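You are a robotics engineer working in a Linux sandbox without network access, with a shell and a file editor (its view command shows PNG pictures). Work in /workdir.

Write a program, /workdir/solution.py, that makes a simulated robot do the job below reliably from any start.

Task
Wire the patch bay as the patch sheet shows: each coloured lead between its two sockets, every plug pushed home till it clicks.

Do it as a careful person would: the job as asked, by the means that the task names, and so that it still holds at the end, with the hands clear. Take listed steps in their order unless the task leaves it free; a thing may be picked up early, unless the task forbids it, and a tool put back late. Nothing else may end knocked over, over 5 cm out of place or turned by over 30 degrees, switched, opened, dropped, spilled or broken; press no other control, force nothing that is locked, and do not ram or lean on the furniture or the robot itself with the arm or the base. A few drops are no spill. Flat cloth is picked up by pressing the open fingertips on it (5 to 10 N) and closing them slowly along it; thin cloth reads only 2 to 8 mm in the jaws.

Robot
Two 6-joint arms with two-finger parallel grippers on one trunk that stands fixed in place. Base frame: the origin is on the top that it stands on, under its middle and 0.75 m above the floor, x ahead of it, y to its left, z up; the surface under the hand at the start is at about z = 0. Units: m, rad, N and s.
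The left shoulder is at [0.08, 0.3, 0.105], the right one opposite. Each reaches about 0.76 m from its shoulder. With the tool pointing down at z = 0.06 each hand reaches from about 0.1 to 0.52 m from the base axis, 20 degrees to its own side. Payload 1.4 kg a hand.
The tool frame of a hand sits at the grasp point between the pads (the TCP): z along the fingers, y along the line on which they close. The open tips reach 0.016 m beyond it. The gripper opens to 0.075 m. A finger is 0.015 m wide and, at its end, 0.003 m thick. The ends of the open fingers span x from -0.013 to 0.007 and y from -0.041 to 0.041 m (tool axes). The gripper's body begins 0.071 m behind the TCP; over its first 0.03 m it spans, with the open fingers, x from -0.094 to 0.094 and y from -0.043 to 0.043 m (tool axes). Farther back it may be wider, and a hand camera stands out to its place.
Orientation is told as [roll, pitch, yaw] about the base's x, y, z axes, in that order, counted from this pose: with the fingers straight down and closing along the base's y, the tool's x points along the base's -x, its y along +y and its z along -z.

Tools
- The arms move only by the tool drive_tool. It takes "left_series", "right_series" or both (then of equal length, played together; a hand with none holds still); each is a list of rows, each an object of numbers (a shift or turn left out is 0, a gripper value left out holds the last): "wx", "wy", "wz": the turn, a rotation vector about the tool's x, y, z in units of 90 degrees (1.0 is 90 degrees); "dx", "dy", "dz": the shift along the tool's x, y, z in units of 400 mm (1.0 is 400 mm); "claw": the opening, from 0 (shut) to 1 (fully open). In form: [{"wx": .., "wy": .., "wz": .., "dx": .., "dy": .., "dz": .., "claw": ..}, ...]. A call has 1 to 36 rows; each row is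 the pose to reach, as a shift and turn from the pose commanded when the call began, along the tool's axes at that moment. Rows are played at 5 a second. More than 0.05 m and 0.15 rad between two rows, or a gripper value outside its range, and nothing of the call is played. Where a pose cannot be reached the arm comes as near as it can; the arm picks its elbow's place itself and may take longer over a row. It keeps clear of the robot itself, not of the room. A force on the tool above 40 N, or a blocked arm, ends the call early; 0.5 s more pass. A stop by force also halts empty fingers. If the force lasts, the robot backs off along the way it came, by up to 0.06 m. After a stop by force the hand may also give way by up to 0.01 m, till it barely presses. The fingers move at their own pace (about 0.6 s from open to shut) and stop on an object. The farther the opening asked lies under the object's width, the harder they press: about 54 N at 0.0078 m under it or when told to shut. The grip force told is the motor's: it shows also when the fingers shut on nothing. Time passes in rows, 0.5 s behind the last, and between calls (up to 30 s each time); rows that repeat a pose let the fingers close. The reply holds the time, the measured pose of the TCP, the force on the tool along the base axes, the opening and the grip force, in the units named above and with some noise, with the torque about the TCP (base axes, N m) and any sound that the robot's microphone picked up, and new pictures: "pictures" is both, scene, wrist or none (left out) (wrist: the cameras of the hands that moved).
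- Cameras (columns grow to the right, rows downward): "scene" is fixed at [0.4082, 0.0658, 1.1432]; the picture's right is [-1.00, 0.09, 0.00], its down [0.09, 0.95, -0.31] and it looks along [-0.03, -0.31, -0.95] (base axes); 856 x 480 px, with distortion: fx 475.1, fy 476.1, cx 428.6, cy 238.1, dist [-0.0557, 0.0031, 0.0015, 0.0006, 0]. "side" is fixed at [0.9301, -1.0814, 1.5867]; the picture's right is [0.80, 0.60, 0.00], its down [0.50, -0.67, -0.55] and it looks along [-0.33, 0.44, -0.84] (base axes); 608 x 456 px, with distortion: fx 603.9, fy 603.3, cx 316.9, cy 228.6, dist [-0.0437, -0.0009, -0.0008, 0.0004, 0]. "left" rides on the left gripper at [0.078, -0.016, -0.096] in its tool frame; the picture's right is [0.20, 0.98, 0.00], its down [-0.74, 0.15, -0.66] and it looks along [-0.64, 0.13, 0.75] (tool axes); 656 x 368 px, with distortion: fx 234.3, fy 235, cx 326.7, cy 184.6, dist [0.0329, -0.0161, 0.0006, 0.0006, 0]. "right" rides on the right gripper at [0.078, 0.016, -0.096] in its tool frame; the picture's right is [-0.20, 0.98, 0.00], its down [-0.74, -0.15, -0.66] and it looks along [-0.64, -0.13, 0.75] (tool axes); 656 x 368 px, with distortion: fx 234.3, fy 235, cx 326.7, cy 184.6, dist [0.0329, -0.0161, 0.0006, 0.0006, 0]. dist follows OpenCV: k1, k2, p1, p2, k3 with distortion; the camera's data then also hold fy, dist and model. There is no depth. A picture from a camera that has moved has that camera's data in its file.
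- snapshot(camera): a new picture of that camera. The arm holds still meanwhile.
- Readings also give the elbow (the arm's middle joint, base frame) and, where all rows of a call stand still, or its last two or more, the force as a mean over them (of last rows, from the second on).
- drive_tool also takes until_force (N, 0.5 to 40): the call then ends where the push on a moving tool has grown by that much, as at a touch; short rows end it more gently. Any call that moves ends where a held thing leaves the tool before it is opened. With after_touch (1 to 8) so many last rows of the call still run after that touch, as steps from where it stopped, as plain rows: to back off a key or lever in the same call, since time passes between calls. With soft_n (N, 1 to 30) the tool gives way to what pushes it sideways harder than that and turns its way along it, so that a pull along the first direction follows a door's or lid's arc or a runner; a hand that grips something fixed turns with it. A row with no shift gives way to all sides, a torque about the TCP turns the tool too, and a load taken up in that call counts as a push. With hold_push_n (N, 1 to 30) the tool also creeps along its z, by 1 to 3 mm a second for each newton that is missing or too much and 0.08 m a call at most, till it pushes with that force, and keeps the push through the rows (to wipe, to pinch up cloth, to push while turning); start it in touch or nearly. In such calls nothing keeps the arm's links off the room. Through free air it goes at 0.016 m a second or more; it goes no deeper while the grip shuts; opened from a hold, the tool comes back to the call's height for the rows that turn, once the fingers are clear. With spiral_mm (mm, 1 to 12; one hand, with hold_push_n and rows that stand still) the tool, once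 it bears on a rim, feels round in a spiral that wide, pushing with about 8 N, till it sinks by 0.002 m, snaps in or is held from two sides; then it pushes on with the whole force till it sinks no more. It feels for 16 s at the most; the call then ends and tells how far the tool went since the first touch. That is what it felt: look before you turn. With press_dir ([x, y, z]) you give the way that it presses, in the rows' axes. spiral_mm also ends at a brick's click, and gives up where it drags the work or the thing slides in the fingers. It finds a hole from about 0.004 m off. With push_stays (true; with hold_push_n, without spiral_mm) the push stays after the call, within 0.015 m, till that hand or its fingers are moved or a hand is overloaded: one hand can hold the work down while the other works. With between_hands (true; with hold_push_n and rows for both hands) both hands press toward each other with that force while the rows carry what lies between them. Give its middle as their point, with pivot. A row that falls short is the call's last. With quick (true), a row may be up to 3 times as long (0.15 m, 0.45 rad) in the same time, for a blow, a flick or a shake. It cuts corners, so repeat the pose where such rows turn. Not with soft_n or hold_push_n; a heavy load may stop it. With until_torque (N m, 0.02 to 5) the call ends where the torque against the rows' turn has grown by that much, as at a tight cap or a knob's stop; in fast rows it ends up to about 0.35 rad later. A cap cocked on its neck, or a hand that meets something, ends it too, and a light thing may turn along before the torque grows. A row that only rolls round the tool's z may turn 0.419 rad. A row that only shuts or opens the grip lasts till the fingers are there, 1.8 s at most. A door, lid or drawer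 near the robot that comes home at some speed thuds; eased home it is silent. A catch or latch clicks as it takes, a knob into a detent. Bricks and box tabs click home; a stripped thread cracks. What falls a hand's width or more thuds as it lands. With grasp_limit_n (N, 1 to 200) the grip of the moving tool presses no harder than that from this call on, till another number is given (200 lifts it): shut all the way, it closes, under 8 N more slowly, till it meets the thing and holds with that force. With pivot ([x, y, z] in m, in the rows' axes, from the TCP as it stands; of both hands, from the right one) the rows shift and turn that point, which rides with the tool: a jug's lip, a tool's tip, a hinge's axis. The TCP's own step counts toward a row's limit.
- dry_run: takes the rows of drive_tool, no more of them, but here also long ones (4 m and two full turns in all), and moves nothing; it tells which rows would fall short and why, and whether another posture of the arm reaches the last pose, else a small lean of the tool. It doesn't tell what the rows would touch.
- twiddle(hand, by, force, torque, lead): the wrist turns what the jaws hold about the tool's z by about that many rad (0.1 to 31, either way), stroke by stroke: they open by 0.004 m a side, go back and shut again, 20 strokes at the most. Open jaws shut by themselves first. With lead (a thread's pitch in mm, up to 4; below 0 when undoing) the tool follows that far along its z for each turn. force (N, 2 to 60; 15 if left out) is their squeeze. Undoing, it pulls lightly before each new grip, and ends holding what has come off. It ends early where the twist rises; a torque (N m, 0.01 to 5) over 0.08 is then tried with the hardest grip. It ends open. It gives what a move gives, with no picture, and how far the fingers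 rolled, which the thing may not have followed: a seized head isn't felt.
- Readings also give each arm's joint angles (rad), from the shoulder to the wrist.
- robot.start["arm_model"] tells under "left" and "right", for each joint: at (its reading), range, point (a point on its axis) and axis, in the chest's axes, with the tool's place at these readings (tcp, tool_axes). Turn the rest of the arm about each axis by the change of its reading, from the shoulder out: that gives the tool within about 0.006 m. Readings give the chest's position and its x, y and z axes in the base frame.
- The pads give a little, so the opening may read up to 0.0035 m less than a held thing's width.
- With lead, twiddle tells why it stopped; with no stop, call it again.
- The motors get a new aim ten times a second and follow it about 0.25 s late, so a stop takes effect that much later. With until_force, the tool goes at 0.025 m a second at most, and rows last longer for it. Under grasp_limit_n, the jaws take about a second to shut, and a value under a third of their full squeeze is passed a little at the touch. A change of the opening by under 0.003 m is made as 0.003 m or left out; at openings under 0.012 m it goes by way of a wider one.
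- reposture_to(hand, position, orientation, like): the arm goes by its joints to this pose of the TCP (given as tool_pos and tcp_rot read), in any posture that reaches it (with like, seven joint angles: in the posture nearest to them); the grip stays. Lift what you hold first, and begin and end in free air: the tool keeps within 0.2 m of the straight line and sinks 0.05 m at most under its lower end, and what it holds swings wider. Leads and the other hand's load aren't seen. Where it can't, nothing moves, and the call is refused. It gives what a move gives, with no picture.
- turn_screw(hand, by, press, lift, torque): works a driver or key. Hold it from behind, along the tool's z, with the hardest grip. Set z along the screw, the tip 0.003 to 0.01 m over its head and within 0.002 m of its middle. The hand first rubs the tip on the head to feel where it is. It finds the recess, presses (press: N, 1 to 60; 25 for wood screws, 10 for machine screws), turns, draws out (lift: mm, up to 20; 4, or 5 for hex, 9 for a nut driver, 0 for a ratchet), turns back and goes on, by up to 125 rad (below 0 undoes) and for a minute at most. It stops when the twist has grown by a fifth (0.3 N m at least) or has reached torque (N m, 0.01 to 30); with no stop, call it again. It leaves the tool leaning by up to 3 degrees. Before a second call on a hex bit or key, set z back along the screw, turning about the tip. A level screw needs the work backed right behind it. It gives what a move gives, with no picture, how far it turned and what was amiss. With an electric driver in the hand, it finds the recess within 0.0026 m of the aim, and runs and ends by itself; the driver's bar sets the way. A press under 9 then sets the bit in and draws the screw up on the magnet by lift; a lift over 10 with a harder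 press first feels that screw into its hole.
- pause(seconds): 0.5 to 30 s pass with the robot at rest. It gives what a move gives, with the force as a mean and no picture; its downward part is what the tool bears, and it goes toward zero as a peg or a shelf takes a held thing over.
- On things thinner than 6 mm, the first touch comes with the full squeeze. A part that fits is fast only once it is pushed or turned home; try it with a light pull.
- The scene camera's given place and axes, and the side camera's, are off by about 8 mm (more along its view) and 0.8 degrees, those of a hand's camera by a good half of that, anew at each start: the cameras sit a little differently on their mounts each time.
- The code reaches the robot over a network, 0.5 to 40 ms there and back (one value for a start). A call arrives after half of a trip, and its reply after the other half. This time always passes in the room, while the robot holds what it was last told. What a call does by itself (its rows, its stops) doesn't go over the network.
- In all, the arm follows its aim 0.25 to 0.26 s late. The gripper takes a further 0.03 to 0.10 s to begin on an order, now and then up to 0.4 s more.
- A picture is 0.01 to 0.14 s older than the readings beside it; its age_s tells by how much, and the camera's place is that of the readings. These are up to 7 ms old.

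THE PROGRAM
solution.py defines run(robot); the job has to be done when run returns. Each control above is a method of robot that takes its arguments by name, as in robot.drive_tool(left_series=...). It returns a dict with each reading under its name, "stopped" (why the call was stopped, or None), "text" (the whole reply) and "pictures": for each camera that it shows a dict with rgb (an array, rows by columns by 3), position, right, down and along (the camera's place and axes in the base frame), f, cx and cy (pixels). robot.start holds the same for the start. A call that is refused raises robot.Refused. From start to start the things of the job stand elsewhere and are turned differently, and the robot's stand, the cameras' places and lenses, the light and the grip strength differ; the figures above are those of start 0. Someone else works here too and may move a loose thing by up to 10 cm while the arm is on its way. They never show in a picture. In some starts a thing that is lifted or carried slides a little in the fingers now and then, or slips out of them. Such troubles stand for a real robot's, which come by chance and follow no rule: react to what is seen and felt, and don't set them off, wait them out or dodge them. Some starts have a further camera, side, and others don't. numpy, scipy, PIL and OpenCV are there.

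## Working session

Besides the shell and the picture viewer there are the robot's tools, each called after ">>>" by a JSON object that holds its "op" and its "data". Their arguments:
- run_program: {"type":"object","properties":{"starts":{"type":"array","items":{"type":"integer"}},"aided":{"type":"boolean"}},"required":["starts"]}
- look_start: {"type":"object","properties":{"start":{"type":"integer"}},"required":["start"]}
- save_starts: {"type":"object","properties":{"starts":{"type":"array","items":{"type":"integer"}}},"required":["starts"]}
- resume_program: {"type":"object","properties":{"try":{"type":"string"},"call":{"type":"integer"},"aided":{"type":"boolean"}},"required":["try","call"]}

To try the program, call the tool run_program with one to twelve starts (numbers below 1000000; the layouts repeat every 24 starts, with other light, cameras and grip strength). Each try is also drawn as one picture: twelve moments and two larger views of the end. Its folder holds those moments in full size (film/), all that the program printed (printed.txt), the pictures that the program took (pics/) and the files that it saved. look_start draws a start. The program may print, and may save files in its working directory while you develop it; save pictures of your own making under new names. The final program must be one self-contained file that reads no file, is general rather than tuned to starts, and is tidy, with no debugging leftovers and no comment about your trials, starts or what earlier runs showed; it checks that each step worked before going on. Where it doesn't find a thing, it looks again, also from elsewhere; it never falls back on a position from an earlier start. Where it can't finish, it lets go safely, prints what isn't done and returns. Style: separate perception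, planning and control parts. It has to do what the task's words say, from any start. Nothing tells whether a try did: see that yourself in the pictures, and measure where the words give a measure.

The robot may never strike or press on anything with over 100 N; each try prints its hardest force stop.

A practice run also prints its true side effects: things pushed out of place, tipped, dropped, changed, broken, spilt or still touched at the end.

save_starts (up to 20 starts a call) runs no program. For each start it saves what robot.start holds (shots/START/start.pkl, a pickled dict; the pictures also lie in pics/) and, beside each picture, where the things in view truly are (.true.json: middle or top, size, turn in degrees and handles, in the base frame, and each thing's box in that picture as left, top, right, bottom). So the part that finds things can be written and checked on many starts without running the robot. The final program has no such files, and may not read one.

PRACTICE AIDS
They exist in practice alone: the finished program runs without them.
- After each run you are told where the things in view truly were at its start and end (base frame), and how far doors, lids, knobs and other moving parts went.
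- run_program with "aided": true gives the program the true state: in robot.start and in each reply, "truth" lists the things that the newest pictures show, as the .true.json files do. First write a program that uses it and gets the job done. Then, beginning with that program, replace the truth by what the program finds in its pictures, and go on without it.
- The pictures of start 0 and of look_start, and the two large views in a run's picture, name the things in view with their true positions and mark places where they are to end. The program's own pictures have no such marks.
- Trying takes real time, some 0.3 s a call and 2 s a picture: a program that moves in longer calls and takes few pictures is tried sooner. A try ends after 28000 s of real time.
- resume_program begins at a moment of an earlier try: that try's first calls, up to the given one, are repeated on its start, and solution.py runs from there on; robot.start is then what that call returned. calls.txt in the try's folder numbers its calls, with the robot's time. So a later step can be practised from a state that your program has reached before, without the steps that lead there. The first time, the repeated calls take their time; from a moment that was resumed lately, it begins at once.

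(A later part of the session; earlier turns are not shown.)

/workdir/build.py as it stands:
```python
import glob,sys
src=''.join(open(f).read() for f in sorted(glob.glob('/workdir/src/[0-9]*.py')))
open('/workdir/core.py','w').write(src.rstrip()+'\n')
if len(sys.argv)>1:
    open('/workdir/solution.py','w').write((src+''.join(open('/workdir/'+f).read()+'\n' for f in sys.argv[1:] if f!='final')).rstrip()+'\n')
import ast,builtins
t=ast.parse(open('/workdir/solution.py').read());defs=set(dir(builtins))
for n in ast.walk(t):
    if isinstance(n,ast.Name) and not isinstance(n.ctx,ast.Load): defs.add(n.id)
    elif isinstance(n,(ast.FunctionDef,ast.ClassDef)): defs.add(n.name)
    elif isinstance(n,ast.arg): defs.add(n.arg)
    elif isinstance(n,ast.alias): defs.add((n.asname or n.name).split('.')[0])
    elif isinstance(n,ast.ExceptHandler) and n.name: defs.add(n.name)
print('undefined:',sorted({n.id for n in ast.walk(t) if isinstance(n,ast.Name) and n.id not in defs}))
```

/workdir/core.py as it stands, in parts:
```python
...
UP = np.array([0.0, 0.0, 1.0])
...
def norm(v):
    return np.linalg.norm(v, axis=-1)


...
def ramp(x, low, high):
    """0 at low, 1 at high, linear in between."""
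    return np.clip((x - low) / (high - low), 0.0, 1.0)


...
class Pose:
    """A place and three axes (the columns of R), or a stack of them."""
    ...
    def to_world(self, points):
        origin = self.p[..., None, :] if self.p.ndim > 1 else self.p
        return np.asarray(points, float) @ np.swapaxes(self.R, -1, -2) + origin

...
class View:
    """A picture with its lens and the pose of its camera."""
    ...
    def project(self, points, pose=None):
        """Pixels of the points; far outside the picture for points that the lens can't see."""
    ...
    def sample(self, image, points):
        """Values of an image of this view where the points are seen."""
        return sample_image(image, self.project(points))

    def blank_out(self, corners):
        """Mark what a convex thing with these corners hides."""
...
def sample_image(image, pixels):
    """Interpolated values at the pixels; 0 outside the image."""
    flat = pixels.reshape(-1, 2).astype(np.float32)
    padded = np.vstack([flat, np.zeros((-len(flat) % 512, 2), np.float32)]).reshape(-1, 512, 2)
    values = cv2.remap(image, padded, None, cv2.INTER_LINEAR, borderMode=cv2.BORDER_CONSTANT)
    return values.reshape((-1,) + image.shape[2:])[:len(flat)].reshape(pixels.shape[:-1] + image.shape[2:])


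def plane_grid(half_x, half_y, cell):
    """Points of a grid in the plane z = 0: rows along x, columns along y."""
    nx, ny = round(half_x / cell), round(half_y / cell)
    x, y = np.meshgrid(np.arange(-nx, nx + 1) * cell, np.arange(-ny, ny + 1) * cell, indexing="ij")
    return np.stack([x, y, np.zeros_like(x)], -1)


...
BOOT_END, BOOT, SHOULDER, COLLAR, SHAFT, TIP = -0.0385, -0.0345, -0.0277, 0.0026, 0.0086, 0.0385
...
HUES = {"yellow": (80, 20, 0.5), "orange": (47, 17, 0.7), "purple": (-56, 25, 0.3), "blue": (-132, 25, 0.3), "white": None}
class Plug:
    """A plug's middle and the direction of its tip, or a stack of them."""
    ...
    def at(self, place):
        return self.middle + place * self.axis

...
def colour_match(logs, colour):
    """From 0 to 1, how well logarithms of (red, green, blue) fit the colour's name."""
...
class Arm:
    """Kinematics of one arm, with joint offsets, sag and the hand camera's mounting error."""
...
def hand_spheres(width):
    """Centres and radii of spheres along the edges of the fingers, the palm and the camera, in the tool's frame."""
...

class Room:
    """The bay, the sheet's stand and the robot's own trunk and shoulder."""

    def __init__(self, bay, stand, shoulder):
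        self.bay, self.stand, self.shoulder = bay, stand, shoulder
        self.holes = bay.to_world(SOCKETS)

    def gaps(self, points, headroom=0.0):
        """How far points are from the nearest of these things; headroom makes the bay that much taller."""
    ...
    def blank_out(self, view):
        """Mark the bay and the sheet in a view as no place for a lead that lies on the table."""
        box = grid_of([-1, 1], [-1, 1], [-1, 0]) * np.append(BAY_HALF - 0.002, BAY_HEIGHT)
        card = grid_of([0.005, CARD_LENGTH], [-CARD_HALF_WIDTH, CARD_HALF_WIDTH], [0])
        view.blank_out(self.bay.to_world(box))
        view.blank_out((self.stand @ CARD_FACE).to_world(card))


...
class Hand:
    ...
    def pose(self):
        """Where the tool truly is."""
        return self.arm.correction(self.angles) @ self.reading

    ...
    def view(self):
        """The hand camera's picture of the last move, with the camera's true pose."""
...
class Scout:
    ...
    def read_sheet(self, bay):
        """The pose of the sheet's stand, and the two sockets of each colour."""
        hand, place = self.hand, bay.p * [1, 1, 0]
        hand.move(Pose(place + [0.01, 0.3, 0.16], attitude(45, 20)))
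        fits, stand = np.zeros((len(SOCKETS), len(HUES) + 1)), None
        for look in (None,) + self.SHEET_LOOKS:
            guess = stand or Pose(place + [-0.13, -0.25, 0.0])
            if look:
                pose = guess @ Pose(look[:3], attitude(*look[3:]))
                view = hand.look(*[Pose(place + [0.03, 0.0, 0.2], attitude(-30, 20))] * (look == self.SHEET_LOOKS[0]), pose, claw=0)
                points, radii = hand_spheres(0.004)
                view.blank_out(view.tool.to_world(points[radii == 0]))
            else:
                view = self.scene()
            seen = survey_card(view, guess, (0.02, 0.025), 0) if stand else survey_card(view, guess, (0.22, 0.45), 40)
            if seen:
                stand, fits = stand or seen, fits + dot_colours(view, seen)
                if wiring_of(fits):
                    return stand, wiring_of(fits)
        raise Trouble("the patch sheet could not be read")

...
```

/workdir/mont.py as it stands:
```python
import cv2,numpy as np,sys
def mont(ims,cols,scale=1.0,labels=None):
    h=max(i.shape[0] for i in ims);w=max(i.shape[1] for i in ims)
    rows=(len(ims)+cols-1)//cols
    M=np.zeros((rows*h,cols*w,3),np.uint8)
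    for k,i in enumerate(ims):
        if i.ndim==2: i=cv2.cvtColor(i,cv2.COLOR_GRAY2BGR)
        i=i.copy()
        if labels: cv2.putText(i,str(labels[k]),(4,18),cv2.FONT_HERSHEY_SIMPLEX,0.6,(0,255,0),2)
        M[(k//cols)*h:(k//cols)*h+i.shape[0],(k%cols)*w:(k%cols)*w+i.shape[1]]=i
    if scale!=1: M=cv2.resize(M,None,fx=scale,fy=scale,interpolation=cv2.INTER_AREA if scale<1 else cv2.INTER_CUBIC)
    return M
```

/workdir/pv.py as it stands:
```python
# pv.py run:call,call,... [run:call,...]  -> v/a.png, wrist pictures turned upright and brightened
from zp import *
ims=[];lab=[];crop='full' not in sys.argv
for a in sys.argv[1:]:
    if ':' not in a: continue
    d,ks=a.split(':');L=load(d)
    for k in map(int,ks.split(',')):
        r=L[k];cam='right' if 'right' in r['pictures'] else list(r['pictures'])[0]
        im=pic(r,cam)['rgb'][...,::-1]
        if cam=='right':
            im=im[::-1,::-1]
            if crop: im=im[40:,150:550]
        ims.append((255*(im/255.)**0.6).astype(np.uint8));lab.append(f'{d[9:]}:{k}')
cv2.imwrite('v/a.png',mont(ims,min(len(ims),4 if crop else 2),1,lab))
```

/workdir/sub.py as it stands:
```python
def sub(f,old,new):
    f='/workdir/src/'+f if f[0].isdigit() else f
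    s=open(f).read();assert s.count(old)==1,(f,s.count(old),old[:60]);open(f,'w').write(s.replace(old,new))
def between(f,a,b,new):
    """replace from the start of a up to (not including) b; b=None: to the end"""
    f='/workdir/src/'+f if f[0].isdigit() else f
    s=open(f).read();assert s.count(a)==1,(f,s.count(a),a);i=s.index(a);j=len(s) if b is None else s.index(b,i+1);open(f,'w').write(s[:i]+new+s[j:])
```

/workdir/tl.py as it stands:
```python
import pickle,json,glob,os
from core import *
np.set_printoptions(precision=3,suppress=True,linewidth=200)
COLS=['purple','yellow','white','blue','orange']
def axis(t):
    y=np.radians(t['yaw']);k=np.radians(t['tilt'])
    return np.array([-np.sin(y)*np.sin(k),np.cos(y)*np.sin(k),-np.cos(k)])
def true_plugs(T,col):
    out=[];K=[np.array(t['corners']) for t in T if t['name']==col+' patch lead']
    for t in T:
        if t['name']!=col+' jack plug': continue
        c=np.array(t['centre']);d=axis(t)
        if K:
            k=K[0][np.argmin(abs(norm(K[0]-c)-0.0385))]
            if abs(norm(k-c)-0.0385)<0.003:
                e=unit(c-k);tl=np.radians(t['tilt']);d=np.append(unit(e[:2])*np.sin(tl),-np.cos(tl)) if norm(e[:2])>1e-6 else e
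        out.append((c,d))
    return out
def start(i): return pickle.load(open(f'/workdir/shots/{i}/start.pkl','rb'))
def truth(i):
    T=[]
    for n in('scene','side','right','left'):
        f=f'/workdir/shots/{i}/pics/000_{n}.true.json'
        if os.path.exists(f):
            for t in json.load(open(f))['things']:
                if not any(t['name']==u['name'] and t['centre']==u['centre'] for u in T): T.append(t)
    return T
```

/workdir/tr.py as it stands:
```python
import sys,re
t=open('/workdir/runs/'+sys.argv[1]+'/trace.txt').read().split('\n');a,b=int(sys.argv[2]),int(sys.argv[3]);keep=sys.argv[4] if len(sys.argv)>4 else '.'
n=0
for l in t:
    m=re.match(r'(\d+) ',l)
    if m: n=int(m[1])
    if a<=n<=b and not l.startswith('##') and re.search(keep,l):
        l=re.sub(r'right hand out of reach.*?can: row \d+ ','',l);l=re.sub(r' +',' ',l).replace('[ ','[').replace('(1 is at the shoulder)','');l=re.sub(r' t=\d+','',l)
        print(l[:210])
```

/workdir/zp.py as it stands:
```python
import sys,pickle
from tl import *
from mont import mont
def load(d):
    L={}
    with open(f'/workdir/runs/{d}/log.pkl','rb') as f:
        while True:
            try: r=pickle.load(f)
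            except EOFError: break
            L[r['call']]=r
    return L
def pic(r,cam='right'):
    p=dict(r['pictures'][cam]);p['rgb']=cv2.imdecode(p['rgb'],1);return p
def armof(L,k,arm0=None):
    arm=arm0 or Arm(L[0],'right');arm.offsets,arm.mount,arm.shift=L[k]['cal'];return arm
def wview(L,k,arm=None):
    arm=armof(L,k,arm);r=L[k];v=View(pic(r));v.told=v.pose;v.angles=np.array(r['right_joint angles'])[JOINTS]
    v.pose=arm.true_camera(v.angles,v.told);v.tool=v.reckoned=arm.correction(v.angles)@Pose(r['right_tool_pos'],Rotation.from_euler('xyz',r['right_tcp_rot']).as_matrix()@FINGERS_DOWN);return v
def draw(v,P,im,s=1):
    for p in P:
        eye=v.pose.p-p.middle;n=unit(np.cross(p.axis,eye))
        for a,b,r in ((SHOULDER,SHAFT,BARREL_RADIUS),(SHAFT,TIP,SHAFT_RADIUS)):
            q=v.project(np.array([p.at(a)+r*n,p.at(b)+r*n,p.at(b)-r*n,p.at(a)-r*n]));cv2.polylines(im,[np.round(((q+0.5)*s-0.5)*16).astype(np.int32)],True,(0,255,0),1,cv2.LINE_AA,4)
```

View /workdir/v/a.png

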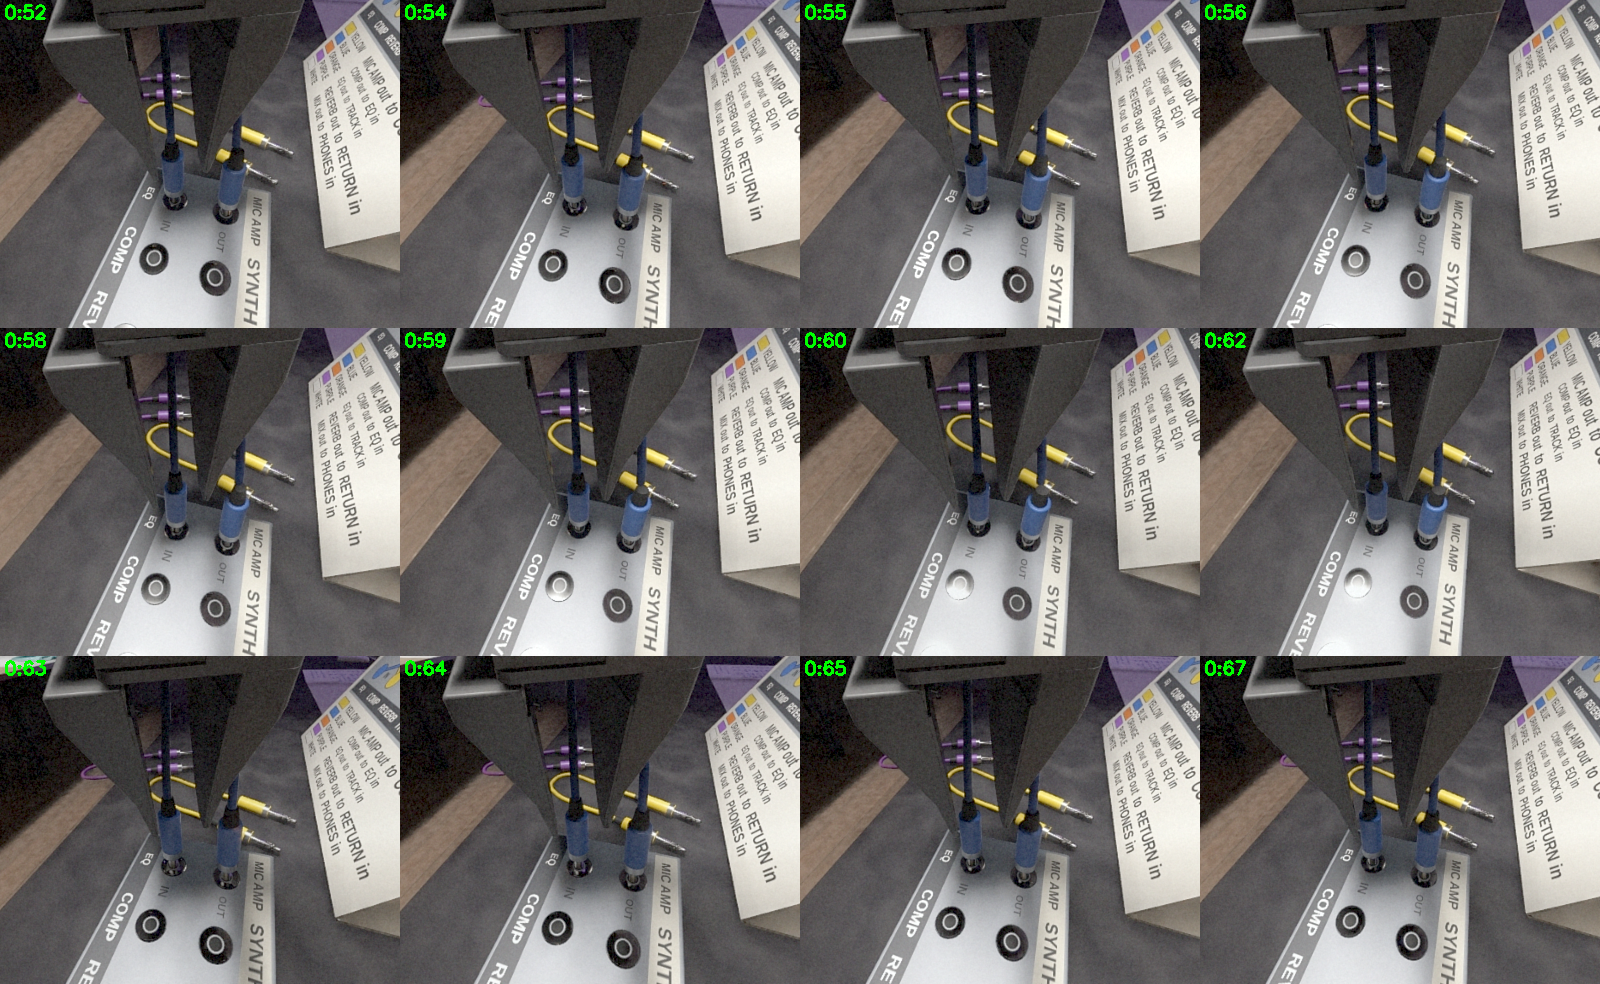

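```bash
cd /workdir; ls runs/029_start0/film runs/029_start8/film | head -40; python3 - <<'E'
import cv2
for r in ('029_start0','029_start8'):
    im=cv2.imread(f'runs/{r}/film.png');print(im.shape)
E
```

```text
runs/029_start0/film:
00_0s.png
01_8s.png
02_19s.png
03_28s.png
04_48s.png
05_58s.png
06_75s.png
07_86s.png
08_103s.png
09_117s.png
10_139s.png
11_152s.png

runs/029_start8/film:
00_0s.png
01_17s.png
02_45s.png
03_70s.png
04_94s.png
05_132s.png
06_148s.png
07_207s.png
08_261s.png
09_294s.png
10_406s.png
11_447s.png
(1000, 1280, 3)
(1000, 1280, 3)
```

View /workdir/runs/029_start0/film.png

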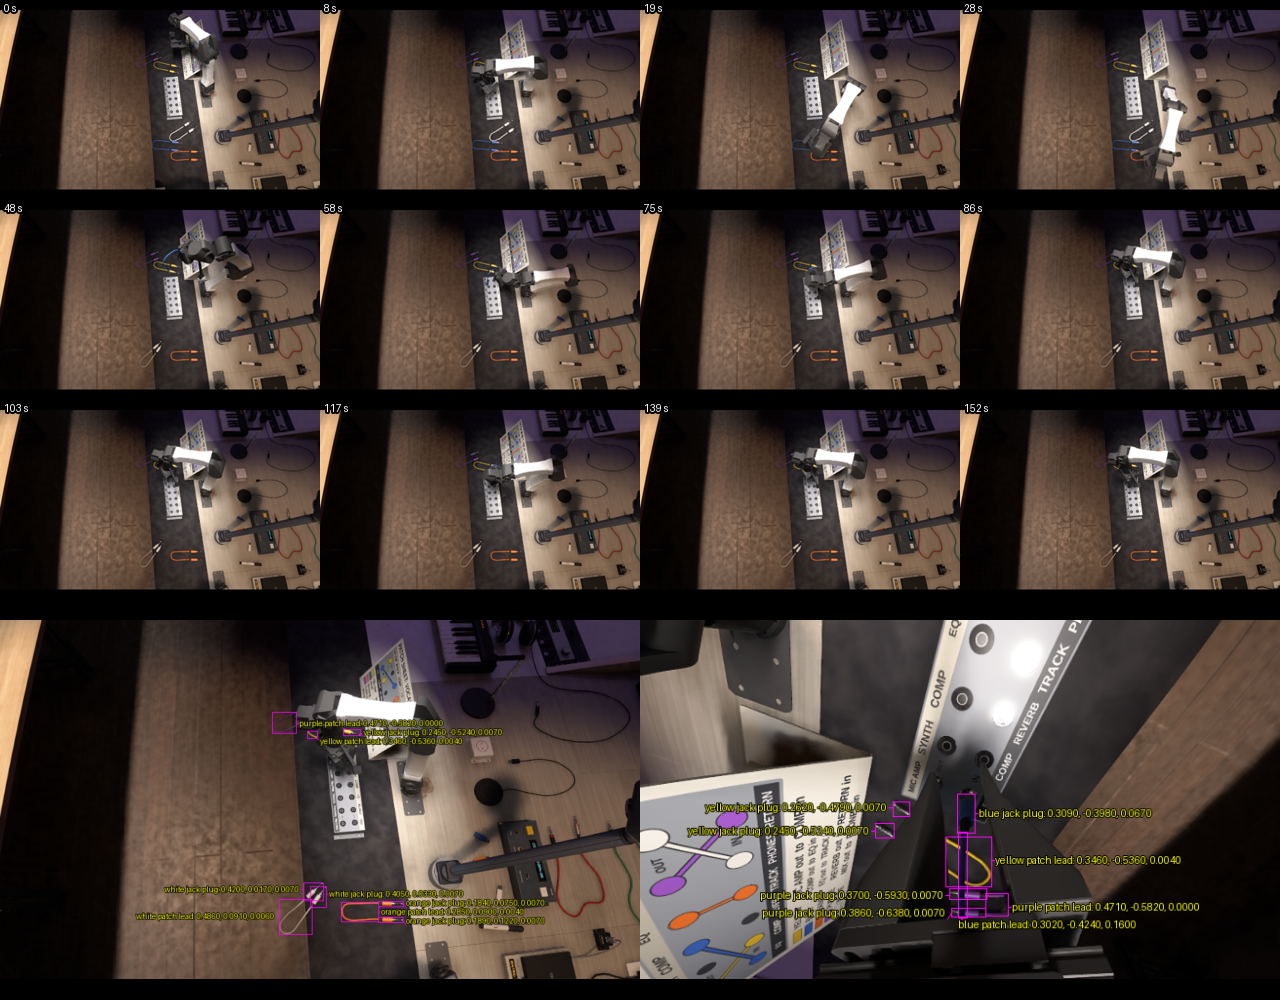

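```bash
cd /workdir; python3 tr.py 029_start0 12 42 | cut -c1-180; python3 - <<'E'
from zp import *
L=load('029_start0')
for k in L:
    if 12<=k<=32 and L[k].get('truth') and L[k]['pictures']: print(k,[np.round(t['centre'],3).tolist() for t in L[k]['truth'] if t['name']=='white jack plug'])
E
```

```text
12 snapshot {'camera': 'scene'}
 lying_plugs yellow [261 -480 7]/90 0.99 err [-1.5 -1.4 0.2] tip [-1.0 -0.3 0.2] 2deg; [244 -525 7]/90 0.95 err [-1.5 -0.8 0.2] tip [-1.6 -1.2 0.2] 1deg; T:[245 -524 7]/90 [262 -47
 lying_plugs orange [189 72 7]/90 0.90 err [5.8 -3.0 0.2] tip [5.7 -4.2 0.2] 2deg; [195 119 7]/90 0.90 err [6.5 -3.2 0.2] tip [6.6 -2.6 0.2] 1deg; T:[183 75 7]/90 [189 122 7]/90
 lying_plugs white [185 -137 7]/90 0.77 err [-19.7 -31.3 0.2] tip [-57.5 -11.1 0.2] 68deg; [138 -101 7]/90 0.76 err [-45.0 -37.0 0.2] tip [-41.2 -47.6 0.2] 17deg; T:[205 -106 7]/90
 lying_plugs purple [366 -595 7]/90 0.97 err [-3.8 -2.4 0.2] tip [-4.4 -0.7 0.2] 3deg; [383 -641 7]/90 0.93 err [-3.2 -3.1 0.2] tip [-3.5 -2.5 0.2] 1deg; T:[386 -638 7]/90 [370 -59
13 snapshot {'camera': 'scene'}
 lying_plugs blue [396 36 7]/90 0.57 err [91.8 -19.0 0.2] tip [92.0 -18.0 0.2] 2deg; [382 38 7]/90 0.55 err [78.5 -16.9 0.2] tip [78.2 -18.4 0.2] 2deg; T:[295 8 7]/90 [304 55 7]/90
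14 take.find_lead p=[226 -88 98] 15/0/-0 e=[1 -1 -0] w=75.0 
15 take.find_lead p=[225 -88 98] 15/0/-0 e=[0 -2 -0] w=75.0 
 lying_plugs blue [334 2 7]/90 0.57 err [38.6 -5.9 0.2] tip [39.1 -3.5 0.2] 4deg; T:[295 8 7]/90 [304 55 7]/90
16 take.find_lead p=[218 108 103] 15/10/0 e=[-0 -1 3] w=75.0 
17 take.find_lead p=[218 108 101] 15/10/0 e=[-1 -1 2] w=75.0 
 lying_plugs blue [303 55 7]/90 0.91 err [-1.2 -0.4 0.2] tip [-1.2 -0.1 0.2] 0deg; [294 7 7]/90 0.88 err [-0.9 -1.4 0.2] tip [-0.6 -0.1 0.2] 2deg; T:[295 8 7]/90 [304 55 7]/90
18 take.find_lead p=[311 29 104] 15/10/-0 e=[-1 2 -2] w=75.0 
19 take.find_lead p=[312 28 104] 15/10/-0 e=[0 1 -2] w=75.0 
 lying_plugs blue [303 54 7]/90 1.01 err [-1.0 -0.5 0.2] tip [-0.8 0.2 0.2] 1deg; [294 7 7]/90 0.92 err [-0.8 -1.2 0.2] tip [-0.7 -0.8 0.2] 1deg; T:[295 8 7]/90 [304 55 7]/90
 < find_lead (P([303.0 54.5 7.2] [-0.98 0.21 0. ] 1.01), P([294.2 6.8 7.2] [-0.98 0.19 0. ] 0.92))
20 take.pinch p=[308 5 70] -19/-18/0 e=[-1 1 2] w=28.3 
21 take.pinch p=[307 3 29] -20/-28/-0 e=[-2 -1 -0] w=28.3 
 lying_plugs blue [293 7 7]/90 1.05 err [-1.9 -1.2 0.2] tip [-2.0 -1.4 0.2] 0deg; T:[295 8 7]/90 [304 55 7]/90
22 take.pinch p=[310 6 8] -19/-32/-0 e=[-1 1 3] w=28.3 
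23 take.pinch p=[309 6 9] -19/-33/-0 e=[-1 1 3] w=12.7 
 < pinch P([9.1 -0.0 20.3] [0.84 -0. 0.54] 0.00)
24 take.lift p=[297 23 82] -19/57/-1 e=[-1 -0 -1] w=12.7 
 held th=57 [12.3 -0.5 19.3] 0.88 tip [293.9 22.7 26.3] lean 1.0 err [-1.8 -1.7 0.8] tip [-0.9 -2.8 0.8] 2deg n 0 fix [0.0 0.0 0.0] T:[296 25 64]/2 [293 60 35]/26
25 take.lift p=[305 22 386] -27/66/26 e=[0 0 -0] w=12.7 
 < lift P([12.3 -0.5 19.3] [0.84 -0.01 0.55] 0.88)
 < take P([12.3 -0.5 19.3] [0.84 -0.01 0.55] 0.88)
26 bring.land p=[277 -386 388] -43/57/-1 e=[-2 -1 -3] w=12.7 
27 bring.land p=[278 -385 137] -43/57/-1 e=[-1 -0 0] w=12.7 
28 bring.land p=[272 -399 113] -44/57/-0 e=[-1 1 -0] w=12.7 
 held th=58 [11.6 -0.3 21.0] 1.03 tip [270.4 -397.2 56.6] lean 1.7 err [0.4 -0.6 0.1] tip [1.1 -2.2 0.0] 3deg n 2 fix [0.0 0.7 0.3] T:[271 -397 95]/4 [320 -363 84]/1
 standing_plugs blue [320 -363 83]/2 1.29 err [-0.5 0.1 -0.8] tip [-1.9 -0.4 -0.8] 2deg; T:[271 -397 95]/4 [320 -363 84]/1
 < find_standing P([319.5 -362.9 83.2] [-0.03 -0.03 -1. ] 1.29)
 < land (P([11.6 -0.3 21.0] [0.85 -0.01 0.53] 1.03), P([319.5 -362.9 83.2] [-0.03 -0.03 -1. ] 1.29))
29 seat.align p=[271 -397 108] -43/58/-0 e=[-1 1 -1] w=12.7 
 held th=60 [11.3 -0.3 21.6] 1.06 tip [269.1 -397.1 51.8] lean 2.4 err [0.4 -1.0 -0.7] tip [-0.0 -1.1 -0.7] 1deg n 2 fix [-0.3 -0.4 0.2] T:[270 -397 91]/2 [319 -362 84]/1
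30 seat.align p=[271 -397 106] -45/60/1 e=[-0 1 -1] w=12.7 
 held th=61 [11.3 -0.4 21.5] 1.07 tip [270.6 -397.2 49.7] lean 1.1 err [0.9 -0.9 0.1] tip [1.0 -0.7 0.2] 0deg n 3 fix [-0.3 -0.7 0.6] T:[270 -397 88]/1 [319 -362 84]/2
 < align (P([11.3 -0.4 21.5] [0.88 -0. 0.48] 1.07), 0.0047)
31 seat.push_in p=[270 -397 97] -44/60/0 e=[4 -1 7] w=12.7 
32 seat.push_in p=[270 -397 91] -44/60/0 e=[6 -1 9] w=12.7 
33 seat.push_in p=[270 -398 87] -45/60/1 e=[13 -4 21] w=12.7 
34 seat.push_in p=[270 -397 81] -44/60/0 e=[21 -5 29] w=12.7 
 < push_in 0.0171
35 bring.seat p=[270 -399 83] -45/61/0 e=[0 -1 2] w=12.7 
36 bring.seat p=[271 -397 81] -44/60/0 e=[1 -0 0] w=24.7 
 seated_plug blue [271 -398 64]/0 1.08 err [0.6 -0.1 -2.1] tip [0.9 -0.7 -2.1] 1deg; T:[270 -398 66]/1 [319 -362 84]/2
 < seat P([270.6 -398.1 63.9] [-0.01 -0. -1. ] 1.08)
37 bring.back_off p=[249 -377 87] -44/54/0 e=[-1 0 -2] w=24.7 
38 bring.take_upright p=[299 -343 101] -41/52/-4 e=[-1 0 -2] w=31.7 
 standing_plugs blue [318 -362 83]/2 1.20 err [-1.0 -0.4 -0.5] tip [-2.2 -0.4 -0.6] 2deg; T:[270 -398 66]/1 [319 -362 84]/2
 < find_standing P([318.0 -362.4 83.5] [-0.01 -0.03 -1. ] 1.20)
39 bring.take_upright p=[321 -364 97] -42/53/-3 e=[-0 0 2] w=31.7 
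40 bring.take_upright p=[321 -364 97] -42/53/-3 e=[0 -0 2] w=12.7 
 < take_upright P([9.1 -0.0 17.6] [0.79 0. 0.61] 0.00)
41 bring.draw_out p=[318 -364 107] -41/52/-4 e=[-3 0 -5] w=12.7 
42 bring.finish p=[309 -400 110] -61/52/-0 e=[-1 1 -2] w=12.7 
12 [[0.205, -0.106, 0.007], [0.183, -0.064, 0.007]]
13 [[0.205, -0.106, 0.007], [0.183, -0.064, 0.007]]
15 [[0.205, -0.106, 0.007], [0.183, -0.064, 0.007]]
17 [[0.205, -0.106, 0.007], [0.183, -0.064, 0.007]]
19 [[0.205, -0.106, 0.007], [0.183, -0.064, 0.007]]
21 [[0.205, -0.106, 0.007], [0.183, -0.064, 0.007]]
24 [[0.201, -0.089, 0.018], [0.206, -0.045, 0.013]]
28 [[0.405, 0.033, 0.007], [0.42, 0.017, 0.007]]
29 [[0.405, 0.033, 0.007], [0.42, 0.017, 0.007]]
30 [[0.405, 0.033, 0.007], [0.42, 0.017, 0.007]]
```

```bash
cd /workdir; python3 pv.py 029_start0:19,21,24,17 full
```

```text
(no output)
```

View /workdir/v/a.png

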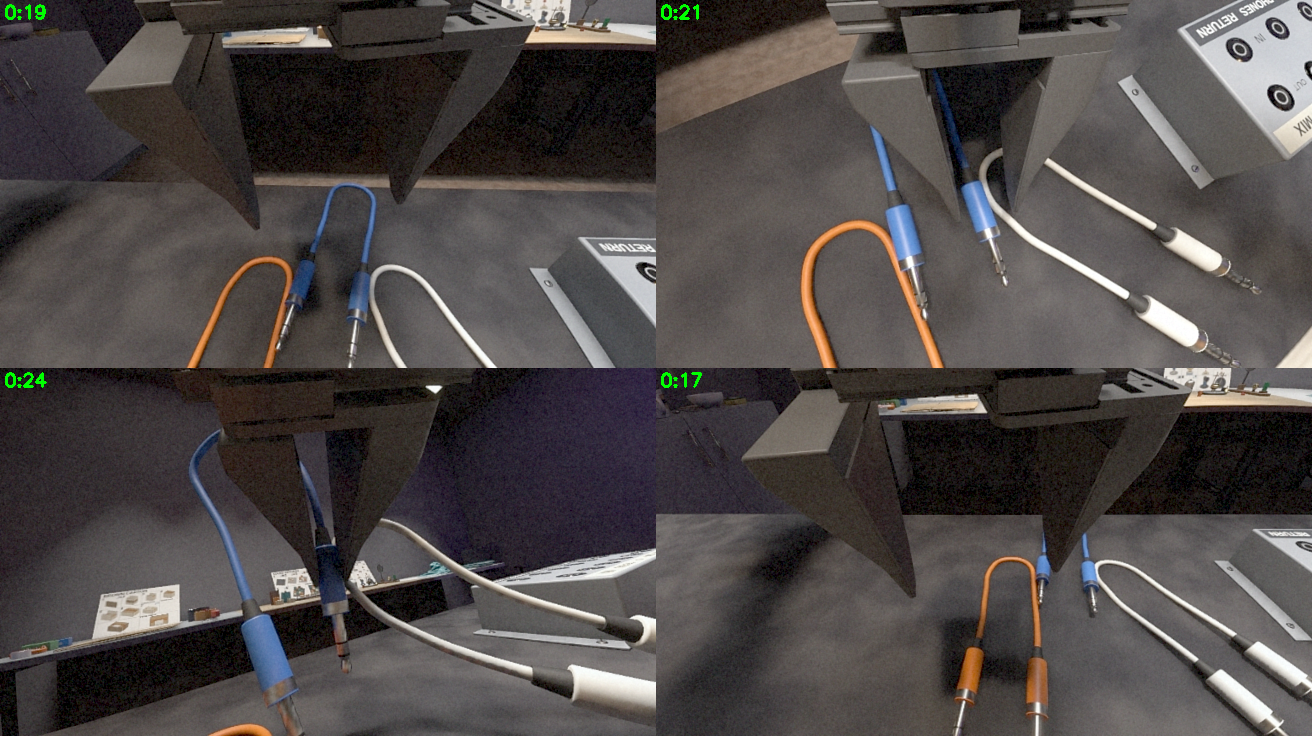

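```bash
cd /workdir; python3 - <<'E'
from sub import *
open('src/32_clutter.py','w').write('''class Clutter:
    """A map of where leads of other colours than one lie on the table."""

    CELL = 0.002

    def __init__(self, colour, centre):
        self.colours = [other for other in HUES if other != colour]
        self.grid = plane_grid(0.22, 0.58, self.CELL) + centre * [1, 1, 0] + 0.004 * UP
        self.taken = np.zeros(self.grid.shape[:2], bool)
        self.distances = np.ones(self.grid.shape[:2], np.float32)

    def update(self, view, own_plugs, reach):
        """Take over what the view shows within reach of its camera."""
        pixels = view.project(self.grid)
        shown = (sample_image(view.open, pixels) > 0.99) & (norm(self.grid - view.pose.p) < reach)
        logs = cv2.GaussianBlur(sample_image(view.logs, pixels), (0, 0), 0.5)

        def standing_out(image):
            image = np.where(shown, image, 9.0).astype(np.float32)
            return cv2.morphologyEx(image, cv2.MORPH_TOPHAT, cv2.getStructuringElement(cv2.MORPH_ELLIPSE, (11, 11)))
        bright = ramp(standing_out(logs.max(axis=-1)), 0.3, 0.7)
        for plug in own_plugs:
            along = np.clip((self.grid - plug.middle) @ plug.axis, SHOULDER, TIP)
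            bright *= norm(self.grid - plug.at(along[..., None])) > 0.011
        matches = [colour_match(logs, colour) * bright for colour in self.colours]
        self.taken = np.where(shown, np.max(matches, axis=0) > 0.45, self.taken)
        count, labels, stats, _ = cv2.connectedComponentsWithStats(self.taken.astype(np.uint8))
        self.taken &= stats[labels, cv2.CC_STAT_AREA] >= 12
        self.distances = cv2.distanceTransform((~self.taken).astype(np.uint8), cv2.DIST_L2, 3) * self.CELL

    def gaps(self, points):
        """How far points on the table are from the nearest of these leads."""
        cells = np.round((points - self.grid[0, 0])[..., :2] / self.CELL).astype(int)
        cells = np.clip(cells, 0, np.array(self.taken.shape) - 1)
        return self.distances[cells[..., 0], cells[..., 1]]


''')
sub('55_room.py','''class Room:''','''def blank_out_hand(view, width):
    """Mark the fingers and the palm in a view of the hand's own camera."""
    points, radii = hand_spheres(width)
    finger = (radii == 0) & (points[:, 2] > -0.075)
    for part in (finger & (points[:, 1] > 0), finger & (points[:, 1] < 0), (radii == 0) & (points[:, 2] < -0.07)):
        view.blank_out(view.tool.to_world(np.vstack([points[part], points[part] * [1, 0, 1] + np.sign(points[part] * [0, 1, 0]) * (width / 2 - 0.002)])))


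class Room:''')
sub('75_scout.py','''                points, radii = hand_spheres(0.004)
                view.blank_out(view.tool.to_world(points[radii == 0]))
''','''                blank_out_hand(view, 0.004)
''')
E
python3 build.py; cat > t29.py <<'E'
from zp import *
from core import *
import time
ims=[];lab=[]
for run,col,ks in (('029_start0','blue',(3,19,21)),('029_start10','blue',(3,)),('027_start9','blue',(78,)),('029_start8','orange',None)):
    L=load(run);arm=Arm(L[0],'right');by=-0.2405 if run.endswith('8') else -0.2905
    room=Room(Pose([0.29,by,0.045]),Pose([0.15,by-0.28,0]),arm.points[0]);C=Clutter(col,np.array([0.3,by+0.06,0]))
    if ks is None: ks=[k for k in L if k>180 and L[k]['pictures'] and ('find_lead' in L[k]['tag'])][:3]
    for k in ks:
        r=L[k]
        if 'scene' in r['pictures']: v=View(pic(r,'scene'));reach=2
        else: v=wview(L,k);blank_out_hand(v,r['right_width']);reach=0.33
        room.blank_out(v);t=time.time();C.update(v,[Plug(c,d) for c,d in true_plugs(r['truth'],col)],reach);print(round(time.time()-t,2),end=' ')
        im=v.sample(v.rgb,C.grid)[...,::-1];im=(255*(im/255.)**0.6*(0.4+0.6*v.sample(v.open,C.grid)[...,None])).astype(np.uint8);im[C.taken]=(0,255,0)
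        ims.append(im[::-1,::-1][20:,60:400].copy());lab.append(f'{run[9:]}:{k}')
cv2.imwrite('v/a.png',mont(ims,4,1,lab))
E
python3 t29.py
```

```text
undefined: []
0.03 0.03 0.03 0.03 0.03 0.03 0.03 
```

View /workdir/v/a.png

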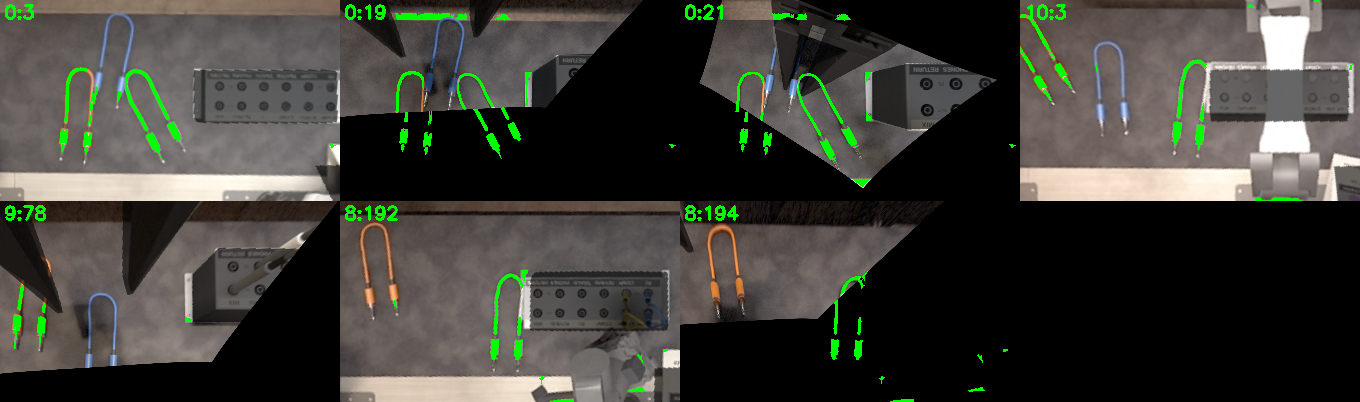

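```bash
cd /workdir; cat > t30.py <<'E'
from zp import *
from core import *
ims=[];lab=[]
for i in range(24):
    s=start(i);v=View(s['pictures']['scene']);g=plane_grid(0.2,0.5,0.0025)+[0.33,-0.22,0.004]
    im=v.sample(v.rgb,g)[...,::-1];im=(255*(im/255.)**0.7).astype(np.uint8);ims.append(im[::-1,::-1].copy());lab.append(str(i))
cv2.imwrite('v/a.png',mont(ims,4,1,lab))
E
python3 t30.py
```

```text
(no output)
```

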